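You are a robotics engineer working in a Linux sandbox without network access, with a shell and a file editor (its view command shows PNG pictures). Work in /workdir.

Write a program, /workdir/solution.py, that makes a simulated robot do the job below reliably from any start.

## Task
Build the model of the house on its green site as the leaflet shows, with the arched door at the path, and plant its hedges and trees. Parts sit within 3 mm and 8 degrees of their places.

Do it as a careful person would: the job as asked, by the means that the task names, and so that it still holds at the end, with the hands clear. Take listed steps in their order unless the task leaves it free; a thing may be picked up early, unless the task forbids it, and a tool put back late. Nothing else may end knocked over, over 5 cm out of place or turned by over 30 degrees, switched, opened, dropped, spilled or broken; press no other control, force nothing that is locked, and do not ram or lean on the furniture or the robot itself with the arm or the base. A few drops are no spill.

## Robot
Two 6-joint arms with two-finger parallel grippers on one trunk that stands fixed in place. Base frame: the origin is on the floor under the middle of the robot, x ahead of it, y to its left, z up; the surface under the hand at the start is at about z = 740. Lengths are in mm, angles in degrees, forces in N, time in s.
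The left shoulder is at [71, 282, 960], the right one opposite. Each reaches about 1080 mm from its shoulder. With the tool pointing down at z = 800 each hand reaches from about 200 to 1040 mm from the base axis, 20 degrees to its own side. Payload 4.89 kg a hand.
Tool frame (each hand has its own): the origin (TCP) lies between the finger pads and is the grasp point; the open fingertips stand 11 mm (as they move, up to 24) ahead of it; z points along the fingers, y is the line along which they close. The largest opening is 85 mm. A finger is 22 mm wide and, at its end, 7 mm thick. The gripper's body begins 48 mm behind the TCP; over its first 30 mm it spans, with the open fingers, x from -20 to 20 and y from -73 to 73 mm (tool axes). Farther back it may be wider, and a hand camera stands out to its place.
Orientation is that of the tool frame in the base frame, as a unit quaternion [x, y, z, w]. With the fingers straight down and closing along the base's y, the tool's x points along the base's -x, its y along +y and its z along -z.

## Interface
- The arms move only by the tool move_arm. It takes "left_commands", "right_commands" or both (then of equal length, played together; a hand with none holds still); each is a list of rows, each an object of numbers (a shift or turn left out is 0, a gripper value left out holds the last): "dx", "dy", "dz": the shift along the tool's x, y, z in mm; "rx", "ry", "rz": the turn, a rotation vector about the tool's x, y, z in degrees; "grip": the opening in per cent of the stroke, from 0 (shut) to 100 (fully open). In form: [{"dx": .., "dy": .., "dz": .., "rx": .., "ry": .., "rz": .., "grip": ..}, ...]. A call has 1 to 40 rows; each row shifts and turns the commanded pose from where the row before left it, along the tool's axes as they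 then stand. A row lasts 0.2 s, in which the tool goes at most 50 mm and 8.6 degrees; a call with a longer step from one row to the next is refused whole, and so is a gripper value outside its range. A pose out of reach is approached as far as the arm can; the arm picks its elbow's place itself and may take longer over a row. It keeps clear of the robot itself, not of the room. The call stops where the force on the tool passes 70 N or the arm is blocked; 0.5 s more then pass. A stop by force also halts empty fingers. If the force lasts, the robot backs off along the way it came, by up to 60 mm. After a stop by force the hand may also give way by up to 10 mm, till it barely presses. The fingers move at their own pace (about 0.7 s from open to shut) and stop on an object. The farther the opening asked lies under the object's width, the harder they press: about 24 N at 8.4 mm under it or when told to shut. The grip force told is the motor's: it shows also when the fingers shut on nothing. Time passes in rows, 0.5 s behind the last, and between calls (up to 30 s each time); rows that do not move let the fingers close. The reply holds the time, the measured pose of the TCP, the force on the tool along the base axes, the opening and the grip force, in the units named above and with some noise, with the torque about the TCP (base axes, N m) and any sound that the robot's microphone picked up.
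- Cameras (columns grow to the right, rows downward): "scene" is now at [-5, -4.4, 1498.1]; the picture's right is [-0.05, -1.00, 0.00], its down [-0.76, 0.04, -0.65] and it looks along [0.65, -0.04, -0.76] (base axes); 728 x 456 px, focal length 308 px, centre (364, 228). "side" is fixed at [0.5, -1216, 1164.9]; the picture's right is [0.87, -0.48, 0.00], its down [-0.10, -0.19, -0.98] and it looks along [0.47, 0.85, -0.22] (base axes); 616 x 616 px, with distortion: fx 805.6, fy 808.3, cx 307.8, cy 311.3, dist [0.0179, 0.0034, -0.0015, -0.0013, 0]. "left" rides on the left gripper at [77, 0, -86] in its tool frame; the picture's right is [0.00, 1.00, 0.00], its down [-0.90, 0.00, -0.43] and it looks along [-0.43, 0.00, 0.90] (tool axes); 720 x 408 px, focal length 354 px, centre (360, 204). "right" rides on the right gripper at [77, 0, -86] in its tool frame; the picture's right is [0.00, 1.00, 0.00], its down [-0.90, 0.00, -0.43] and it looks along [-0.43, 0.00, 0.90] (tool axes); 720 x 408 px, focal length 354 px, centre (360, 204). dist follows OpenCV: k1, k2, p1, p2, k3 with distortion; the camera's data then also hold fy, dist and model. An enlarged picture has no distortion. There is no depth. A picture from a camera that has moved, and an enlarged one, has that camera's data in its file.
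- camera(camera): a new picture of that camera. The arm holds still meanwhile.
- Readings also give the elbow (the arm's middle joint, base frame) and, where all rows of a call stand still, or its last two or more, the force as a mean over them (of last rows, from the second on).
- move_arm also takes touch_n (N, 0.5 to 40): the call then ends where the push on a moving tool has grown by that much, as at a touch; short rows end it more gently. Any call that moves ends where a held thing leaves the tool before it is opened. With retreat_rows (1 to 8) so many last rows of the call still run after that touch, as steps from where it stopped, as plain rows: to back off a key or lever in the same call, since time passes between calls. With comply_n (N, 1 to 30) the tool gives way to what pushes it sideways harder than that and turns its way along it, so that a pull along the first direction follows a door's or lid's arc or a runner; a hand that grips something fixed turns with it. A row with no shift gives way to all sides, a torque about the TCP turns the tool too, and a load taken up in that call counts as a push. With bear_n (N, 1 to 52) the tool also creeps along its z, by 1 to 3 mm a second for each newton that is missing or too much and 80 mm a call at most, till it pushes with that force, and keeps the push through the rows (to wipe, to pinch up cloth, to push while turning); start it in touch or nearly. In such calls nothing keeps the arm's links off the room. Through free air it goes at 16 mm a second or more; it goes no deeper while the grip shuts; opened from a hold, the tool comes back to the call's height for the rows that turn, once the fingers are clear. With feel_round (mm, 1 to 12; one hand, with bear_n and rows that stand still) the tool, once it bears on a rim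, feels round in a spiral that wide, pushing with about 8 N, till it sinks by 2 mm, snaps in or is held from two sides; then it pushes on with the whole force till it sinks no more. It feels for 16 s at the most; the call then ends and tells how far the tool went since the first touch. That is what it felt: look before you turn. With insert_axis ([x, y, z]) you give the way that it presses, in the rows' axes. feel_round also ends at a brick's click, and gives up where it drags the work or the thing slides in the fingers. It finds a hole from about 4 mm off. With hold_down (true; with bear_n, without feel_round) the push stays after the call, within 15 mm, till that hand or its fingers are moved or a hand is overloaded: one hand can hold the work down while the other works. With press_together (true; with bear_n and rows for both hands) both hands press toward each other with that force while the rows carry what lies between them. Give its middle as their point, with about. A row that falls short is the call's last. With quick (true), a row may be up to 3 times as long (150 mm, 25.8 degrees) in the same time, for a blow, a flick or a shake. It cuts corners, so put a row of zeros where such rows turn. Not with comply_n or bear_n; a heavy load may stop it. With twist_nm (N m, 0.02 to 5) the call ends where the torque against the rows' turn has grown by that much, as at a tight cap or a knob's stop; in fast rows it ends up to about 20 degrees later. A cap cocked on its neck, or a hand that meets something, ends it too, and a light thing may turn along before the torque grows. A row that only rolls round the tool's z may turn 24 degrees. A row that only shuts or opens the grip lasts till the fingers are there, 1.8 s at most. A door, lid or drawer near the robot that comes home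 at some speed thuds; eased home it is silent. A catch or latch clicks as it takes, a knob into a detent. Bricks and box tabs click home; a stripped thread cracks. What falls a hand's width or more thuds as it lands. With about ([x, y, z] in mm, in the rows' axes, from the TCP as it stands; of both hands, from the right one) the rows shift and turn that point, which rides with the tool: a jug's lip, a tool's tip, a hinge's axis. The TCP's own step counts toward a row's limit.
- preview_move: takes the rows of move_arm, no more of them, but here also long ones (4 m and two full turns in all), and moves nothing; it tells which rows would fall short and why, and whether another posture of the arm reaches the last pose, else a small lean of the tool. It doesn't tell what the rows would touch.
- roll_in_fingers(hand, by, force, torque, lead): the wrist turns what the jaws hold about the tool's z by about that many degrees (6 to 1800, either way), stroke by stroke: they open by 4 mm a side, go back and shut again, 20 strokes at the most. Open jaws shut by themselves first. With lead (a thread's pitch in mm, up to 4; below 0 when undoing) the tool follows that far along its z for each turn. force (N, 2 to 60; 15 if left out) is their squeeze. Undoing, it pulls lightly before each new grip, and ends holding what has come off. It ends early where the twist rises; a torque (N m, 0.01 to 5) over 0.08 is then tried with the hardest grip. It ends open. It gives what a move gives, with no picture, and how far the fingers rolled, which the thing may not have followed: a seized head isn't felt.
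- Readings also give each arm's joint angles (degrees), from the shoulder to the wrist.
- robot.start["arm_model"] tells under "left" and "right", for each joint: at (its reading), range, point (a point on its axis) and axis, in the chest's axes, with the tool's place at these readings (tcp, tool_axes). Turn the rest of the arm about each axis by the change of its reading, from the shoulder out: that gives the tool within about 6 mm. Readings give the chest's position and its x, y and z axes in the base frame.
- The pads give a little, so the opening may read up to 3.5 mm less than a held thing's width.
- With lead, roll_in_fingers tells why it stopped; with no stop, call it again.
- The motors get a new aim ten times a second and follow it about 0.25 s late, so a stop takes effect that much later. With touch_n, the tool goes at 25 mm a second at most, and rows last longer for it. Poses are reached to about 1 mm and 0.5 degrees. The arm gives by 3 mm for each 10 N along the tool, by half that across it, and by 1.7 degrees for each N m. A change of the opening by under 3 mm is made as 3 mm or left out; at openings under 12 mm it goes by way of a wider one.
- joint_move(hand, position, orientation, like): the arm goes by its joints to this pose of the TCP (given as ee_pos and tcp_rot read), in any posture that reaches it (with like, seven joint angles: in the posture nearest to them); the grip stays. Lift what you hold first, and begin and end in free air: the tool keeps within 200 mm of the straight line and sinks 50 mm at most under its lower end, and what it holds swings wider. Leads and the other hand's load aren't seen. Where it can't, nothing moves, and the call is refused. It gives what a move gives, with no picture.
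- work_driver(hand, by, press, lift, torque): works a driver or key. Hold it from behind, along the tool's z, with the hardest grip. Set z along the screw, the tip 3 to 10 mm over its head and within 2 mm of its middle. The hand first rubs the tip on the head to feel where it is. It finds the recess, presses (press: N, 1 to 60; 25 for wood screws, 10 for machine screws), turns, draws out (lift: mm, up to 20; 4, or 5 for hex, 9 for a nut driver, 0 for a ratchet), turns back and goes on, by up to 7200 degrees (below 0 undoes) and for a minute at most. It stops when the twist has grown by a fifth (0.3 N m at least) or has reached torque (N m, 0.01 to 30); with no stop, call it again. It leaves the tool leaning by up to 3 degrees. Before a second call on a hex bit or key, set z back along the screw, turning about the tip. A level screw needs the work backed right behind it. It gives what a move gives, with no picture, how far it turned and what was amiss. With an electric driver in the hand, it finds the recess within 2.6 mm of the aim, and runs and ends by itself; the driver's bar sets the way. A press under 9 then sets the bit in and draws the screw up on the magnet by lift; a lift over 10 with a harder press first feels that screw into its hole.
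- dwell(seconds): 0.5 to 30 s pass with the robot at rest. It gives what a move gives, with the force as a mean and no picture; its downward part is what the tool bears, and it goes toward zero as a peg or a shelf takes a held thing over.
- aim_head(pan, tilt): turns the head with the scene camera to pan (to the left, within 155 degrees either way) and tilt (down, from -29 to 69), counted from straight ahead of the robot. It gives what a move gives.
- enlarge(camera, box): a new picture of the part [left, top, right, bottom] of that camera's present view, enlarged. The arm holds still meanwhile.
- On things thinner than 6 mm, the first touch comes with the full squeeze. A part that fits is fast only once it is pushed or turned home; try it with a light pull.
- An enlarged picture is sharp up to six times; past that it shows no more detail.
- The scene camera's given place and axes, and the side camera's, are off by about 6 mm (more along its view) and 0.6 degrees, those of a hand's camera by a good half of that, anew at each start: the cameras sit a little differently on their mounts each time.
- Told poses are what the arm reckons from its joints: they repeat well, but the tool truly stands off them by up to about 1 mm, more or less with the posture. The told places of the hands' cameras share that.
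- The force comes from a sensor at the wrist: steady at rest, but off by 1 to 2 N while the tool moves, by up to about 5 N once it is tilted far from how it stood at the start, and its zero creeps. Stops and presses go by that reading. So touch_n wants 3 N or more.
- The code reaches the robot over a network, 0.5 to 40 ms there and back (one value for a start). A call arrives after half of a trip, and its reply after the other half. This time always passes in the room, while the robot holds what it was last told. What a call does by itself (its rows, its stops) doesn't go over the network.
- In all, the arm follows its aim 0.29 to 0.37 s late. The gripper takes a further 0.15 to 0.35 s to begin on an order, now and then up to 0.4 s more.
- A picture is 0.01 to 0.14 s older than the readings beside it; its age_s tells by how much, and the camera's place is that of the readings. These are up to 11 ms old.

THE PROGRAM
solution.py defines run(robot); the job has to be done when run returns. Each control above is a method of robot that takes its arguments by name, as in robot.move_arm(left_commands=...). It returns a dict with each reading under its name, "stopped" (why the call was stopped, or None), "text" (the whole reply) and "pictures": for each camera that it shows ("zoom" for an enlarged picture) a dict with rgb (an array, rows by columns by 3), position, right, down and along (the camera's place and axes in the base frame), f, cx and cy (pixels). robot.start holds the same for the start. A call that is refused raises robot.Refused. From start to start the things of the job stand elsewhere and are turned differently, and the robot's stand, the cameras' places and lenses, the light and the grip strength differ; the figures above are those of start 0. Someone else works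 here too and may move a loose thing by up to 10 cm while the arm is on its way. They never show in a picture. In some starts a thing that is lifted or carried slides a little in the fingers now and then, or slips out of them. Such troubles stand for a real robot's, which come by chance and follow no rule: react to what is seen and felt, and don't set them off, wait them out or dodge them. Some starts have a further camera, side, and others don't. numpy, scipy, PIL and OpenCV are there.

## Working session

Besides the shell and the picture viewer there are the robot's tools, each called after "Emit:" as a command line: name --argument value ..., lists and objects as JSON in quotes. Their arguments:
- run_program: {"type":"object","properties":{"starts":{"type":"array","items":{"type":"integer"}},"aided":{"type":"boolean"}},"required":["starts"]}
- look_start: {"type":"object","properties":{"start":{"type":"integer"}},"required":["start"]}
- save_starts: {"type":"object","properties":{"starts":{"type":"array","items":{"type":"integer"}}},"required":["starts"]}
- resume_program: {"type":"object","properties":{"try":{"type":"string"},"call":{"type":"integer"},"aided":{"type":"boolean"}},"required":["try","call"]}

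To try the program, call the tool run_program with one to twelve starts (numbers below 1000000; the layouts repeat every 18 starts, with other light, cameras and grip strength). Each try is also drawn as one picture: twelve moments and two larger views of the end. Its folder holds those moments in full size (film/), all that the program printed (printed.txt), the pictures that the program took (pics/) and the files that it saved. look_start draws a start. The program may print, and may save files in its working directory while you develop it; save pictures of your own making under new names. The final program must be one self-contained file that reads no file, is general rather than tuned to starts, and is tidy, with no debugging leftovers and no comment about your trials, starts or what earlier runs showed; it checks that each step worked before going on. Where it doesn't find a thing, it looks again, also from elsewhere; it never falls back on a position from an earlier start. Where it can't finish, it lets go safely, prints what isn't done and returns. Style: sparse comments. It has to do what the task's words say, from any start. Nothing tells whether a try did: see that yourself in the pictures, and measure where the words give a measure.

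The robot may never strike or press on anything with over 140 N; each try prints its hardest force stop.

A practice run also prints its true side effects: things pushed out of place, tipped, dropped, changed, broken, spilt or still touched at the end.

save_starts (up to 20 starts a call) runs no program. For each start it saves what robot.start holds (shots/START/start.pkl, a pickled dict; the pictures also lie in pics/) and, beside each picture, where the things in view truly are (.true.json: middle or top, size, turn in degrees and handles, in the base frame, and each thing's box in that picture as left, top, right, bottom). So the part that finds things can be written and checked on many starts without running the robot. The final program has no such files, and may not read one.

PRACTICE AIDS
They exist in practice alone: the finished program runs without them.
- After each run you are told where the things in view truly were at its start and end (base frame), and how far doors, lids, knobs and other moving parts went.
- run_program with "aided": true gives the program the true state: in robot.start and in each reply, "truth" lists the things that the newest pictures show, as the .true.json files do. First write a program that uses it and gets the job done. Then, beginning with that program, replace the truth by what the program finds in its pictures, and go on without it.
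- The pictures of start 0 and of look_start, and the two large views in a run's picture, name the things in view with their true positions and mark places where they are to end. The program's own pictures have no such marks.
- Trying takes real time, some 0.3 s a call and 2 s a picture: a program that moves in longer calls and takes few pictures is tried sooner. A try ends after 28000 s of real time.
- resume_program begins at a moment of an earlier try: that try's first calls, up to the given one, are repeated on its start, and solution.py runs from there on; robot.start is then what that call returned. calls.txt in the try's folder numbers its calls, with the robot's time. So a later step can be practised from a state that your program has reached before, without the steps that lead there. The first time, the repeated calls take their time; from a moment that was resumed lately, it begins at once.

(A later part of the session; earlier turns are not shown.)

```bash
cd /workdir; cat src/b_models.py src/b_parts.py
```

```text
# ---------------------------------------------------------------- the gripper

DOWN = turn(Y, 180)
CAMERA = shift(77, 0, -86) @ turn(Y, -25.5) @ turn(Z, 90)


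def tip(opening):
    """How far the fingertips stand ahead of the TCP."""
    return np.sqrt(57.5 ** 2 - (opening / 2 - 5.7) ** 2) - 33


@lru_cache(None)
def gripper(opening, grow=0.0):
    shape, half, end = Shape(), opening / 2, tip(opening)
    for side in (-1, 1):
        def block(x, y, z):
            return corners((-x - grow, x + grow), np.multiply(y, side), z)
        pad = (half - grow / 2, half + 7 + grow)
        shape.solid(np.r_[block(11, pad, (end - 37.5, end - 2.5)), block(8.5, pad, (end + grow,))])
        shape.solid(block(7, (half + 6, half + 12.5 + grow), (end - 40, end - 6.5 + grow)))
        shape.solid(np.r_[block(13, (half + 1, half + 14), (end - 38,)), block(14, (half + 31 + grow,), (end - 44,)),
                          block(17, (62 + opening / 7,), (-60, -70 - opening / 4)), block(20, (6, 40), (-80,))])
    shape.solid(np.r_[corners((-20, 20), (-20, 20), (-48,)), corners((-20, 20), (-41, 41), (-78, -101))])
    ring = np.array([[np.cos(t), np.sin(t), 0] for t in np.arange(8) * np.pi / 4])
    shape.solid(np.r_[ring * 40 - Z * 100, ring * 42 - Z * 142, ring * 50 - Z * 200])
    shape.solid(corners((-54, -29), (-17, 17), (-121, -82)))
    if not grow:
        shape.solid(np.r_[corners((64, 92), (-14, 14), (-82,)), corners((38, 100), (-14, 14), (-103, -123))])
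    return shape


# ---------------------------------------------------------------- the kit

BOARD, TABLE = -22, -34
STANDS = [(x, 242, 140) for x in (63, 20, -23, -66)] + [(x, 384, 95) for x in (63, 20, -23, -66)] + [(-109, 384, 60)]
COLUMN_HOLES = [(-184.5, 406), (-184.5, 354)]
RACK_HOLES = [(x, -415.6) for x in (5.4, -74.6, -154.6)]


def grooved(shape, z):
    return shape.rect(span(0, 108.5), span(0, 140.5), z).rect(span(0, 95.5), span(0, 127.5), z)


def site_shape():
    """The site's own frame lies on its top, in the middle of the house, with x away from the path."""
    shape = grooved(Shape('lawn').box((-145, 75), (-160, 140), (BOARD, 0)), 0)
    shape.rect(span(0, 56.5), span(38, 22.5), 0).rect(span(0, 60.5), span(-18, 6.5), 0)
    floor = [(-145, -44.2), (-96.2, -44.2), (-96.2, -78.2), (62.3, -78.2), (62.3, 78.2), (-96.2, 78.2), (-96.2, -1.9), (-145, -1.9)]
    shape.outline([(x, y, 0) for x, y in floor], Z, closed=False)
    for y in (75, -100):
        shape.rect(span(-127, 16.5), span(y, 70.5), 0)
    for x, y in ((-84, 60), (-84, -60), (35, 112), (40, -122), (-45, -122)):
        shape.ring(x, y, 0, 3.6)
    shape.patch((-105, 70), (-155, -85), (0, 0), Z, 'lawn').patch((-105, 70), (85, 135), (0, 0), Z, 'lawn')
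    return shape.patch((-92, -60), (-50, 50), (0, 0), Z, 'white').patch((-42, 42), (-8, 20), (0, 0), Z, 'white')


def tray_shape():
    """The board that the site lies on, with the stands for the parts."""
    shape = Shape().box((-240, 90), (-460, 440), (TABLE, BOARD))
    for x, y, length in STANDS:
        shape.box(span(x, 17.5), span(y, length + 8), (BOARD, -11.3))
    return shape.box((-195.5, -173.5), (340, 420), (BOARD, -7.2)).box((-170, 20.5), (-427.7, -403.5), (BOARD, -7.2))


def easel_shape():
    """The leaflet on its stand, with the origin under its lower edge."""
    sheet = np.array([(0, 211, 2), (0, -211, 2), (150, -211, 262), (150, 211, 262)], float)
    normal = unit((-260, 0, 150))
    shape = Shape('white').solid(np.r_[sheet, corners((200,), (-211, 211), (0,))]).outline(sheet, normal)
    return shape.dots([(150 * s, y, 2 + 260 * s) for s in (0.2, 0.5, 0.8) for y in (-204, -120, 120, 204)], normal, 'white')


def wall_shape(length, height, colour, panes=(), arches=()):
    shape = Shape(colour).box(span(0, length), (-3, 3), (0, height))
    u, z = corners(np.linspace(3 - length / 2, length / 2 - 3, length // 9), (0,), np.linspace(3, height - 3, 8)).T[::2]
    plain = np.ones(len(u), bool)
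    for (u0, u1, z0, z1), side in itertools.product(list(panes) + list(arches), (-1, 1)):
        y, r = 3 * side, (u1 - u0) / 2
        if (u0, u1, z0, z1) in arches:
            top = [(u0 + r + r * np.cos(t), y, z1 - r + r * np.sin(t)) for t in np.linspace(0, np.pi, 7)]
        else:
            top = [(u1, y, z1), (u0, y, z1)]
        shape.outline([(u0, y, z0), (u1, y, z0)] + top, Y * side)
        shape.dots(corners((u0 + r / 2, u1 - r / 2), (2 * side,), (0.6 * z0 + 0.4 * z1,)), Y * side, 'dark')
        plain &= (np.abs(u - u0 - r) > r + 1.5) | (z < z0 - 1.5) | (z > z1 + 1.5)
    for side in (-1, 1):
        shape.dots(np.c_[u, 0 * u + 3 * side, z][plain][::2], Y * side, colour)
        shape.patch(span(side * length / 2, 0), (0, 0), (8, height), X * side, colour)
    return shape.patch(span(0, length), (0, 0), (height, height), Z, colour)


def glazing(*bands):
    return [span(u, 22) + band for u in (-27, 0, 27) for band in bands]


def stairs_shape():
    shape, heights = Shape('tan'), [0] + list(range(13, 56, 7))
    profile = [(-28, 0, 0)]
    for k in range(7):
        x = 8 * k - 28
        shape.solid(corners((x, 28), (-11, 11), heights[k:k + 2]))
        profile += [(x, 0, heights[k + 1]), (x + 8, 0, heights[k + 1])]
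        shape.dots((x + 4, 0, heights[k + 1]), Z, 'tan').dots((x, 0, heights[k + 1] - 3.5), -X, 'tan')
        shape.dots((28, 0, heights[k + 1] - 3.5), X, 'tan').dots((x + 4, 0, 0), -Z, 'tan')
        for side in (-1, 1):
            shape.dots(corners((x + 4,), (11 * side,), (5, heights[k + 1] - 4)), Y * side, 'tan')
    profile = np.array(profile + [(28, 0, 0)], float)
    ends = np.roll(profile, -1, 0)
    normals = np.cross(ends - profile, Y)
    for k, (a, b) in enumerate(zip(profile, ends)):
        shape.edge(a - 11 * Y, a + 11 * Y, normals[k - 1], normals[k])
        for side in (-1, 1):
            shape.edge(a + 11 * side * Y, b + 11 * side * Y, normals[k], Y * side)
    return shape


def canopy_shape():
    shape = grooved(Shape('white').box((-96, 60), (-76, 76), (6, 15.5)), 15.5).box((-29, 5), (-11, 11), (15.5, 51), 'tan')
    shape.patch((-92, -58), (-72, 72), (15.5, 15.5), Z, 'white').patch((-44, 44), (-60, 60), (15.5, 15.5), Z, 'white')
    return shape.solid(corners((-47, 47), (-63, 63), (0, 6)))


def roof_shape():
    shape = Shape('slate').box((-60, 60), (-76, 76), (6, 15), 'slate').box((-14, 14), (-18, 18), (15, 33))
    shape.rect(span(27.8, 18.7), span(45.9, 18.7), 15)
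    for y in (-8, 8):
        shape.rect((-10.8, 10.8), span(y, 13.5), 33).dots(corners((-5, 5), (y,), (33,)), Z, 'dark')
    return shape.solid(corners((-47, 47), (-63, 63), (0, 6)))


def hedge_shape():
    ridge = [(-34.3, -5, 23.5), (34.3, -5, 23.5), (34.3, 5, 23.5), (-34.3, 5, 23.5)]
    shape = Shape('leaf').box((-35, 35), (-8, 8), (0, 20), 'leaf').solid(np.r_[corners((-35, 35), (-8, 8), (20,)), ridge])
    return shape.outline(ridge, Z).patch((-34, 34), (0, 0), (23.5, 23.5), Z, 'leaf')


def chimney_shape():
    return Shape('brick').box((-9, 9), (-9, 9), (0, 36), 'brick').lathe([(36, 4.9), (44, 4.25)], None, (False, True))


def pegged(colour, peg=None):
    return Shape(colour).lathe([(0, 2.4), (1.7, 3.5), (11, 3.5)], peg, (True, False))


def column_shape():
    shape = pegged('white').lathe([(11, 7), (15, 7)], 'white').lathe([(15, 5), (66, 5)], 'white', (False, False))
    return shape.lathe([(66, 7), (69, 7)], 'white')


def tree_shape(crown, colour):
    shape = pegged(colour, 'bark').lathe([(11, 6.5), (13.5, 6.5), (16.6, 3.5)], 'bark', (True, False))
    return shape.lathe([(16.6, 3.5), (crown[0][0], 3.5)], 'bark', (False, False)).lathe(crown, colour, (False, False))


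# ---------------------------------------------------------------- the parts

class Kind:
    """A sort of part, with its origin in the middle of its foot and z up.

    order: how many turns about z look alike (0: round); rests: the directions that can point down;
    pinches: (point, closing axis, width, cost); foot: the size of a square-edged foot; depth: how far it goes in.
    """

    def __init__(self, name, shape, order, rests, pinches, depth, foot=None):
        self.name, self.shape, self.order, self.depth, self.foot = name, shape, order, depth, foot
        self.rests = [unit(r) for r in rests]
        self.pinches = [(np.array(p, float), axis, width, cost) for p, axis, width, cost in pinches]
        self.alike = [turn(Z, a) for a in np.arange(0, 360, 360 / (order or 24))]

    def nearest(self, T, to):
        """Of the poses that look like T, the one that is turned most like another."""
        if self.order:
            return min((T @ S for S in self.alike), key=lambda A: gap(A, to)[1])
        return placed(align(to[:3, 2], T[:3, 2]) @ to, T[:3, 3])

    def miss(self, T, goal):
        """How far, in mm and degrees, the part at T is from the goal."""
        up = shift(self.shape.middle * Z)
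        return gap(self.nearest(T, goal) @ up, goal @ up)


class Part(Body):
    def __init__(self, kind, T):
        super().__init__(kind.shape, T)
        self.kind = kind


def wall(name, length, height, colour, panes=(), arches=()):
    pinches = [((u, 0, height - 13), Y, 6, abs(u) / 4) for u in (0, -15, 15)]
    rests = [-Z, Y, -Y] if arches else [-Z, Y]
    return Kind(name, wall_shape(length, height, colour, panes, arches), 1 if arches else 2, rests, pinches, 8, (length, 6))


def tree(name, colour, crown, pinches, lying):
    return Kind(name, tree_shape(crown, colour), 0, [-Z, lying], pinches, 11)


SITE = Kind('site', site_shape(), 1, [-Z], [], 0)
EASEL = Kind('leaflet', easel_shape(), 1, [-Z], [], 0)
PARTITION = wall('partition', 60, 58, 'tan', [(-8, 8, 9, 46)])
STONE = wall('stone wall', 140, 66, 'stone', [(-46, -24, 30, 50), (24, 46, 30, 50)])
ARCHED = wall('arched wall', 140, 66, 'white', arches=[(-41, -19, 21, 56.5), (10, 38, 9, 58.5)])
TALL_GLAZED = wall('tall glazed wall', 95, 66, 'blue', glazing((12, 47), (51, 60)))
SHORT_WHITE = wall('short white wall', 95, 66, 'white', [(-15, 15, 28, 52)])
LONG_SLATTED = wall('long slatted wall', 140, 54, 'rust')
LOW_GLAZED = wall('low glazed wall', 95, 54, 'blue', glazing((18, 36), (40, 48)))
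SHORT_SLATTED = wall('short slatted wall', 95, 54, 'rust')
STAIRS = Kind('staircase', stairs_shape(), 1, [-Z, Y, -Y, X, (-7, 0, 8)],
              [((10, 0, 32), Y, 22, 0), ((8, 0, 22), Y, 22, 1), ((0, 0, 6), X, 56, 12)], 6)
COLUMN = Kind('column', column_shape(), 0, [-Z, X, Z], [((0, 0, 60), Y, 14, 0), ((0, 0, 40), Y, 10, 2)], 11)
CANOPY = Kind('canopy floor', canopy_shape(), 1, [-Z], [((-12, 0, 37), Y, 22, 0), ((-12, 0, 37), X, 34, 3)], 6)
ROOF = Kind('roof', roof_shape(), 1, [-Z], [((0, 0, 24), X, 28, 0), ((0, 0, 24), Y, 36, 0)], 6)
CHIMNEY = Kind('chimney', chimney_shape(), 4, [-Z, X], [((0, 0, 26), Y, 18, 0)], 6)
HEDGE = Kind('hedge', hedge_shape(), 2, [-Z, Y, Z],
             [((u, 0, 14), Y, 16, abs(u) / 3) for u in (0, -12, 12, -22, 22)] + [((0, 0, 14), X, 70, 10)], 6, (70, 16))
ROUND_TREE = tree('round tree', 'crown', [(31, 5), (41.5, 16.9), (52, 19.5), (62, 18.5), (70.5, 12.1), (74, 2)],
                  [((0, 0, 53), Y, 39, 0)], (0.945, 0, -0.33))
CYPRESS = tree('cypress', 'leaf', [(17.5, 2.5), (31, 10.85), (51, 10.9), (75, 6.9), (92, 1)], [((0, 0, 46), Y, 22, 0)], X)

# The leaflet's order: the kind, what it stands on, and its place there (x, y, height of the rim, turn).
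LEAFLET = [
    (PARTITION, None, (0, -18, 0, 0)), (STAIRS, None, (0, 38, 0, 0)),
    (STONE, None, (51, 0, 0, 90)), (ARCHED, None, (-51, 0, 0, -90)),
    (TALL_GLAZED, None, (0, -67, 0, 0)), (SHORT_WHITE, None, (0, 67, 0, 0)),
    (COLUMN, None, (-84, -60, 0, 0)), (COLUMN, None, (-84, 60, 0, 0)),
    (CANOPY, None, (0, 0, 58, 0)),
    (LONG_SLATTED, CANOPY, (51, 0, 15.5, 90)), (LONG_SLATTED, CANOPY, (-51, 0, 15.5, 90)),
    (LOW_GLAZED, CANOPY, (0, -67, 15.5, 0)), (SHORT_SLATTED, CANOPY, (0, 67, 15.5, 0)),
    (ROOF, CANOPY, (0, 0, 61.5, 0)), (CHIMNEY, ROOF, (27.8, 45.9, 15, 0)),
    (CYPRESS, None, (-45, -122, 0, 0)), (ROUND_TREE, None, (35, 112, 0, 0)), (ROUND_TREE, None, (40, -122, 0, 0)),
    (HEDGE, None, (-127, 75, 0, 90)), (HEDGE, None, (-127, -100, 0, 90)),
]
```

```bash
cd /workdir; cat src/c_find.py src/d_arms.py src/e_plan.py
```

```text
# ---------------------------------------------------------------- finding things

def stiff(body, frame, deviations):
    """The stiffness for a fit in which the body strays by so much along and about a frame's axes."""
    A = adjoint(inv(frame) @ body.world) / np.array(deviations, float)[:, None]
    return A.T @ A


def loose(body, deviations):
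    """The stiffness for a fit in which the body's middle strays by so much along and about the base axes."""
    return stiff(body, shift(body.middle), deviations)


def facing(normals):
    return np.round(np.arctan2(normals[:, 1], normals[:, 0]) * 8 / np.pi).astype(int) % 8


def scan(view, body, spots, others=()):
    """How well the body matches the picture with its middle moved to each of the pixel spots."""
    _, uv, normals, _ = view.outline(body, others, 3.0, 0)
    dots, paints = view.skin(body, others)
    if len(uv) < 6:
        return np.zeros(len(spots))
    moves = np.round(spots - view.project(body.middle)).astype(np.int32)

    def mean(maps, points, layers):
        some = slice(None, None, len(points) // 70 + 1)
        u, v = (points[some, k].astype(np.int32) + moves[:, k, None] for k in (0, 1))
        seen = (u >= 0) & (v >= 0) & (u < view.size[0]) & (v < view.size[1])
        return (np.take(maps, (layers[some] * view.size[1] + v) * view.size[0] + u, mode='clip') * seen).mean(1)

    score = mean(view.ridges, uv, facing(normals))
    for paint in set(paints):
        mine = dots[paints == paint]
        score += 0.6 * len(mine) / len(dots) * mean(view.likeness(paint), mine, np.zeros(len(mine), int))
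    return score


def coarse(view, body):
    return view.near(body.middle, 32 / body.shape.radius)


def moved_to(view, body, spot):
    ray = view.rays(spot)
    return shift(view.eye + ray * view.f / view.scale(body.middle) - body.middle) @ body.world


def slide(view, body, within, others=()):
    """The pose to which the body has to slide across the picture, by so many mm at most, to match it best."""
    view = coarse(view, body)
    reach = int(within * view.scale(body.middle)) + 1
    moves = np.mgrid[-reach:reach + 1, -reach:reach + 1].reshape(2, -1).T
    spots = view.project(body.middle) + moves
    score = scan(view, body, spots, others) - 0.06 * np.linalg.norm(moves, axis=1) / reach
    return moved_to(view, body, spots[score.argmax()])


class Match:
    """How well a body agrees with pictures: the shares of its edges and colours that are there, and the edge length seen."""

    def __init__(self, body, views, others=()):
        edges, colours, self.length = [np.zeros(0)], [np.zeros(0)], 0.0
        for view in views:
            view = view.near(body.middle, 1.6)
            _, uv, normals, _ = view.outline(body, others, 2.5, 0)
            edges.append(view.ridges[facing(normals), uv[:, 1].astype(int), uv[:, 0].astype(int)])
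            self.length = max(self.length, 2.5 * len(uv) / view.scale(body.middle))
            dots, paints = view.skin(body, others)
            for paint in set(paints):
                colours.append(view.sample(view.likeness(paint), dots[paints == paint]))
        edges, colours = np.concatenate(edges), np.concatenate(colours)
        self.edges = edges.mean() if len(edges) > 8 else 0.0
        self.colours = colours.mean() if len(colours) > 2 else 0.5
        self.quality = 0.7 * self.edges + 0.3 * self.colours - max(0, 0.45 - self.colours)
        self.evidence = (self.quality - 0.5) * self.length ** 0.5


def refine(body, views, others=(), deviations=(6, 6, 1.5, 2, 2, 8)):
    """Fits a free-standing body to the pictures, coarsely first."""
    views = [v for v in views if v.shows(body)]
    stiffness = {body: loose(body, deviations)}
    fit([(coarse(v, body), body) for v in views], stiffness, others, (3,), 3.0)
    fit([(v.near(body.middle, 2), body) for v in views], stiffness, others, (4, 2.5))
    return Match(body, views, others)


def ground(point, bodies):
    """The height of the highest solid under or over a point."""
    top = -np.inf
    for body in bodies:
        W = body.world
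        p, up = apply(inv(W), point), W[2, :3]
        for planes, middle, radius, _ in body.shape.solids:
            if np.linalg.norm(np.cross(middle - p, up)) < radius:
                rate = planes[:, :3] @ up
                t = -(planes[:, :3] @ p + planes[:, 3]) / np.where(np.abs(rate) < 1e-9, 1e-9, rate)
                if t[rate > -1e-9].min() > t[rate <= -1e-9].max():
                    top = max(top, point[2] + t[rate > -1e-9].min())
    return top


def resting(view, shape, R, spot, levels, bodies):
    """The pose, turned by R and seen at the spot, in which the shape lies on one of the levels."""
    rise = -apply(R, shape.hull - shape.middle)[:, 2].min()
    for level in levels:
        point = view.ground(spot, level + rise)
        if ground(point, bodies) > level - 3:
            break
    return placed(R, point - apply(R, shape.middle))


def search(view, kind, rests, levels, bodies, region, most=10):
    """Likely poses of a kind in a picture; region tells for points whether the thing may be there."""
    shape = kind.shape
    view = view.near(view.ground(view.size / 2, levels[-1]), 32 / shape.radius)
    spots = np.mgrid[1:view.size[0]:2, 1:view.size[1]:2].reshape(2, -1).T
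    points = view.ground(spots, levels[-1] + 25)
    size = max(3, int(shape.radius * view.scale(view.ground(view.size / 2, levels[-1]))))
    colour = cv2.blur(view.likeness(shape.colour), (size, size))[spots[:, 1], spots[:, 0]]
    busy = cv2.blur(view.ridges.max(0), (2 * size, 2 * size))[spots[:, 1], spots[:, 0]]
    promise = np.where(region(points) & (colour > 0.12), colour * np.minimum(busy, 0.4), 0)
    promise[hidden(points, view.eye, view.covers)] = 0
    cell, found = max(0.07 * view.f, 0.6 * size), []
    for _ in range(8):
        if promise.max() < 0.03:
            break
        near = np.abs(spots - spots[promise.argmax()]).max(1) <= cell
        anchor, some = spots[promise.argmax()], spots[near & (promise > 0)]
        promise[near] = 0
        for rest in rests:
            upright = abs(rest[2]) > 0.99
            for yaw in np.arange(0, 360 / kind.order if upright else 360, 7.5) if kind.order or not upright else [0]:
                R = turn(Z, yaw) @ align(rest, -Z)
                body = Body(shape, resting(view, shape, R, anchor, levels[-1:], ()))
                score = scan(view, body, some)
                found.append((score.max(), R, some[score.argmax()]))
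    poses = []
    for score, R, spot in sorted(found, key=lambda f: -f[0])[:40 * most]:
        if len(poses) < most and all(np.abs(spot - s).max() > size / 3 or kind.miss(R, Q)[1] > 25 for Q, s in poses):
            poses.append((R, spot))
    return [resting(view, shape, R, spot, levels, bodies) for R, spot in poses]


def settled(kind, poses, views, others, deviations=(6, 6, 4, 8, 8, 8)):
    """The poses fitted to the pictures, as (match, part) pairs with the most telling first."""
    parts = [Part(kind, T) for T in poses]
    return sorted(((refine(part, views, others, deviations), part) for part in parts), key=lambda pair: -pair[0].evidence)


def turned_round(kind, T):
    """The poses that are easily taken for T."""
    middle = shift(kind.shape.middle)
    return [T @ middle @ turn(Z, 180) @ inv(middle)] if kind.order == 1 else []


def slipped(views, body, tool, rolls, others, most=5):
    """The poses that match the pictures best among those that a held body can slide or swing to between the pads."""
    moves = corners(np.arange(-14, 15, 2), (0,), np.arange(-14, 15, 2)) - 6 * unit(tool[2, :3] * (1, 0, 1))
    moves, pivot = moves @ tool[:3, :3].T, tool @ shift(0, 0, 10)
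    views, found = [view.near(body.middle, 1.2) for view in views], []
    for swing, roll in itertools.product(range(-36, 37, 3), rolls):
        T = pivot @ turn(Y, swing) @ turn(X, roll) @ inv(pivot) @ body.world
        seen = []
        for view in views:
            points, _, normals, _ = view.outline(Body(body.shape, T), others, 4.0, 0)
            uv = view.project(apply(T, points) + moves[:, None])
            u, v = np.clip(uv, 0, view.size - 1).astype(int).transpose(2, 0, 1)
            seen.append(view.ridges[facing(normals), v, u] * view.inside(uv))
        seen = np.hstack(seen)
        score = seen.sum(1) / (seen.shape[1] + 10) - np.linalg.norm(moves, axis=1) / 500 - np.hypot(swing, roll) / 600
        found += [(score[k], shift(moves[k]) @ T) for k in np.argsort(-score)[:8]]
    poses = []
    for _, T in sorted(found, key=lambda pair: -pair[0]):
        if len(poses) < most and all(apart(body.shape, T, other) > 4.5 for other in poses):
            poses.append(T)
    return poses


def apart(shape, A, B):
    return np.linalg.norm(apply(A, shape.hull) - apply(B, shape.hull), axis=1).max()


def sharpness(body, views, others):
    """The share of the body's edges that lie right on edges of the pictures."""
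    hits = [np.zeros(4)]
    for view in views:
        view = view.near(body.middle, 2.6)
        _, uv, normals, _ = view.outline(body, others, 2.5, 0)
        if len(uv):
            offsets, strength = view.steps(uv, normals, 2)
            clear = view.ridges[facing(normals), uv[:, 1].astype(int), uv[:, 0].astype(int)]
            hits.append((np.exp(-offsets ** 2 / 2).max(1) + clear) / 2)
    return np.concatenate(hits).mean()


# ---------------------------------------------------------------- the arms

class Trouble(Exception):
    """A step did not go as it should."""


def between(A, B, s, spin=0.0):
    """The pose a share s of the way from A to B; spin adds whole turns about the tool's z."""
    lean = align(A[:3, 2], B[:3, 2])
    roll = heading(A[:3, :3].T @ lean[:3, :3].T @ B[:3, 0])
    T = untwist(twist(lean) * s) @ A @ turn(Z, (roll + spin) * s)
    return placed(T, A[:3, 3] + s * (B[:3, 3] - A[:3, 3]))


def line(A, B, step=45.0, swing=7.5, spin=0.0):
    far, turned = gap(A, B)
    if spin:
        turned = 360 - turned + 2 * angle(A[:3, 2], B[:3, 2])
    count = int(max(far / step, turned / swing)) + 1
    return [between(A, B, (k + 1) / count, spin) for k in range(count)]


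@lru_cache(None)
def link(length):
    return Shape().solid(corners((-45, 45), (-45, 45), (-30, length + 30)))


class Arm:
    def __init__(self, robot, side):
        self.robot, self.side = robot, side
        self.read(robot.start)
        self.aim = self.pose
        model = robot.start['arm_model'][side]
        chest = np.array(robot.start['chest axes'], float)
        self.live = [k for k, (low, high) in enumerate(model['range']) if high > low]
        self.limits = np.array(model['range'], float)[self.live]
        self.points = np.array(model['point'], float)[self.live] @ chest + robot.start['chest position']
        self.axes = unit(np.array(model['axis'], float)[self.live] @ chest)
        self.zero, self.zero_pose = self.joints, self.pose
        self.outward = np.sign(self.points[0, 1])
        self.home = shift(self.points[0] + [290, 270 * self.outward, 110]) @ DOWN
        self.load = self.hold = self.held = None  # the part in the fingers, the tool's pose on it, its width

    def read(self, reply):
        self.reply = reply
        self.pose = shift(reply[self.side + '_ee_pos'])
        self.pose[:3, :3] = Rotation.from_quat(reply[self.side + '_tcp_rot']).as_matrix()
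        self.force = np.array(reply[self.side + '_force'], float)
        self.width = reply[self.side + '_gripper_width']

    @property
    def joints(self):
        return np.array(self.reply[self.side + '_joint angles'], float)[self.live]

    def forward(self, joints):
        T, points, axes = np.eye(4), [], []
        for point, axis, change in zip(self.points, self.axes, joints - self.zero):
            points.append(apply(T, point))
            axes.append(T[:3, :3] @ axis)
            step = turn(axis, change)
            T = T @ placed(step, point - step[:3, :3] @ point)
        return T @ self.zero_pose, np.array(points), np.array(axes)

    def bodies(self, grow=0.0):
        points = self.forward(self.joints)[1]
        links = [Body(link(round(np.linalg.norm(b - a))), placed(align(Z, b - a), a)) for a, b in zip(points[1:], points[2:])]
        return links + [Body(gripper(round(self.width), grow), self.pose)]

    def trace(self, joints, poses, margin):
        """The joint angles at the end of a run of poses, or None where the arm cannot follow; the last joint is unbounded."""
        for goal in poses:
            for _ in range(12):
                T, points, axes = self.forward(joints)
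                miss = np.r_[(goal[:3, 3] - T[:3, 3]) / 300, np.radians(twist(goal @ inv(T))[3:])]
                if np.abs(miss).max() < 0.002:
                    break
                J = np.c_[np.cross(axes, T[:3, 3] - points) / 300, axes].T
                joints = joints + np.degrees(np.clip(np.linalg.solve(J.T @ J + 1e-4 * np.eye(6), J.T @ miss), -0.4, 0.4))
            else:
                return None
            room = np.minimum(joints - self.limits[:, 0], self.limits[:, 1] - joints)
            if room[:-1].min() < margin or np.linalg.norm(np.cross(axes[3], axes[5])) < 0.3:
                return None
        return joints

    def reaches(self, T, obstacles=()):
        """Whether the tool can work at T, with the wrist clear of the obstacles."""
        joints = self.trace(self.zero, line(self.zero_pose, T, 250, 60), 14)
        if joints is None or abs((joints[-1] + 180) % 360 - 180) > self.limits[-1, 1] - 7:
            return False
        _, points, _ = self.forward(joints)
        wrist = np.vstack([np.linspace(a, b, 4) for a, b in zip(points[2:], points[3:])])
        return all(body.shape.distance(apply(inv(body.world), wrist), 70) >= 70 for body in obstacles)

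    def way(self, start, joints, goal, step=45.0):
        """Poses from start to goal that keep the wrist within its stops, and the joint angles at the end."""
        roll = heading(start[:3, :3].T @ align(goal[:3, 2], start[:3, 2])[:3, :3] @ goal[:3, 0])
        for spin in (0, -360 * np.sign(roll)):
            poses = line(start, goal, step, spin=spin)
            end = self.trace(joints, poses[3::4] + poses[-1:], 6)
            if end is not None and abs(end[-1]) < self.limits[-1, 1] - 1:
                return poses, end
        raise Trouble('out of reach')

    def send(self, poses, rest=0, **options):
        """Runs through the poses, one a row; tells whether the arm got to the end."""
        rows = []
        for A, B in zip([self.aim] + poses, poses):
            rows.append(dict(zip(('dx', 'dy', 'dz', 'rx', 'ry', 'rz'), twist(inv(A) @ B).tolist())))
        rows += [{}] * rest
        for k in range(0, len(rows), 40):
            self.read(self.robot.move_arm(**{self.side + '_commands': rows[k:k + 40]}, **options))
            self.aim = (poses[:k + 40] or [self.aim])[-1]
            far, turned = gap(self.pose, self.aim)
            if self.reply['stopped'] or far > 6 or turned > 3:
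                self.aim = self.pose
                return False
        return True

    def go(self, *goals, step=45.0):
        """Moves through free air, with a pause at each goal, and takes out the drift of the aim."""
        poses, joints, start = [], self.joints, self.aim
        for goal in goals:
            if max(gap(start, goal)) > 0.2:
                more, joints = self.way(start, joints, goal, step)
                poses, start = poses + more + [goal] * 2, goal
        if not self.send(poses):
            raise Trouble('stopped on the way')
        self.aim = between(self.aim, self.pose, 0.75)

    def feel(self, goal, force=5.0, step=4.0):
        """Moves straight toward a pose; tells whether something was touched first."""
        return not self.send(line(self.aim, goal, step, 2), touch_n=force)

    def grip(self, opening):
        self.read(self.robot.move_arm(**{self.side + '_commands': [{'grip': float(np.clip(opening / 0.85, 0, 100))}, {}]}))


class Eye:
    """A camera, on a hand or on the head."""

    def __init__(self, robot, arm=None):
        self.robot, self.arm, self.name = robot, arm, arm.side if arm else 'scene'
        self.mount, self.play = Mount(), (0.8, 0.2) if arm else (0.3, 0.03)
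        self.lens = View(robot.start['pictures'][self.name], self.mount)

    @property
    def view(self):
        """The camera's geometry as it stands now."""
        if self.arm:
            self.lens.slack.T = self.arm.pose @ CAMERA
        return self.lens

    def whole(self, covers):
        picture = self.robot.camera(camera=self.name)['pictures'][self.name]
        self.lens = View(picture, self.mount)
        return View(picture, self.mount, covers, self.play)

    def closeup(self, point, width, covers):
        view = self.view
        half = view.size / 2 * np.clip(width * view.scale(point) / view.size[0], 1 / 6, 1)
        middle = np.clip(view.project(point), half, view.size - half)
        box = np.r_[middle - half, middle + half].round(1).tolist()
        return View(self.robot.enlarge(camera=self.name, box=box)['pictures']['zoom'], self.mount, covers, self.play)


def looking_at(point, far, yaw, pitch):
    """The tool pose whose camera looks at a point, toward yaw and by pitch off the vertical."""
    T = turn(Z, yaw) @ turn(Y, 25.5 - pitch) @ DOWN
    return placed(T, point - apply(T @ CAMERA, Z * far))


# ---------------------------------------------------------------- choosing a grip

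Grip = namedtuple('Grip', 'T width cost')
Stance = namedtuple('Stance', 'cost T opening')
Plan = namedtuple('Plan', 'cost arm grip pick place')

MOST_TILT = 62
STANDOFF = 60


@lru_cache(None)
def grips(kind):
    """Every tool pose, in the part's frame, that pinches it; deep grips cost least."""
    out, body = [], [Body(kind.shape)]
    for (point, axis, width, cost), flip, lean in itertools.product(kind.pinches, (1, -1), range(-180, 180, 15)):
        z, R = apply(turn(axis, lean), -Z), np.eye(4)
        R[:3, :3] = np.c_[np.cross(axis * flip, z), axis * flip, z]
        for reach, shallow in ((14, 0), (10, 1), (7, 2.5), (4.5, 4.5), (2, 7)):
            T = placed(R, point + z * (reach - tip(width)))
            if clearance(gripper(width + 5), T, body, 2) > 1:
                out.append(Grip(T, width, cost + shallow))
    return out


def tilt(T):
    return angle(T[:3, 2], -Z)


def room(T, width, opening, bodies):
    """The least gap round the hand as it comes to T open, shuts there and lifts."""
    least = clearance(gripper(width), T, bodies, 6)
    poses = [T] + [T @ shift(0, 0, -d) for d in (20, 40, STANDOFF)] + [shift(0, 0, d) @ T for d in (20, 50) if tilt(T) > 5]
    for pose in poses:
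        if least > 1:
            least = clearance(gripper(opening), pose, bodies, least)
    return least


def stance(arm, poses, width, margins, bodies, budget, facing_way, extra=None):
    """The cheapest of some tool poses to work at, with the opening to use there."""
    def effort(T):
        return (tilt(T) / 15) ** 2 + angle(T[:3, 0], facing_way) * np.linalg.norm(facing_way) / 300

    best = None
    for T in sorted(poses, key=effort):
        if effort(T) >= budget:
            break
        if tilt(T) > MOST_TILT or not all(arm.reaches(P, bodies) for P in (T, shift(0, 0, 90) @ T)):
            continue
        free, opening = 1.0, None
        for margin in margins:
            wide = min(85, width + margin)
            least = min(room(T, width, wide, bodies), (wide - width) * 0.6)
            if least <= free:
                break
            free, opening = least, wide
        if opening:
            cost = effort(T) + (6 - free) ** 2 / 3 + (extra(T) if extra else 0)
            if cost < budget:
                best, budget = Stance(cost - 0.3, T, opening), cost - 0.3
    return best


def level(kind, T):
    """A round part's pose, rolled so that its y lies level."""
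    if kind.order or abs(T[2, 2]) > 0.995:
        return T
    return T @ turn(Z, heading(T[2, :2]))


def best_plan(arms, kind, start, goal, bodies, extra=None):
    """The best arm and grip to take a part from start to goal."""
    picks, places = ([level(kind, T) @ S for S in kind.alike] for T in (start, goal))
    options = []
    for grip in grips(kind):
        leans = [min(tilt(T @ grip.T) for T in poses) for poses in (picks, places)]
        for arm in arms if max(leans) < MOST_TILT else ():
            base = grip.cost + np.linalg.norm(start[:3, 3] - arm.points[0]) / 100
            options.append((base + sum((lean / 15) ** 2 for lean in leans), base, (leans[1] / 15) ** 2, arm, grip))
    best = Plan(90, None, None, None, None)
    for bound, base, later, arm, grip in sorted(options, key=lambda option: option[0]):
        if bound >= best.cost:
            break
        pick = stance(arm, [T @ grip.T for T in picks], grip.width, (10, 16, 24), bodies, best.cost - base - later, 3 * arm.aim[:3, 0])
        place = pick and stance(arm, [T @ grip.T for T in places], grip.width, (8,), bodies, best.cost - base - pick.cost,
                                -X, extra and (lambda T: extra(arm, grip, T)))
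        if place:
            best = Plan(base + pick.cost + place.cost, arm, grip, pick, place)
    return best if best.arm else None


def corner_first(kind, end, side, deep, along, across, pitch, roll):
    """A square foot's pose over its socket, pivoting about one corner that is so deep in and so far past the rim's corner."""
    corner = np.multiply((*kind.foot, 0), (end, side, 0)) / 2
    return shift(corner + (end * along, side * across, kind.depth)) @ turn(Y, end * pitch) @ turn(X, -side * roll) @ shift(-corner - Z * deep)
```

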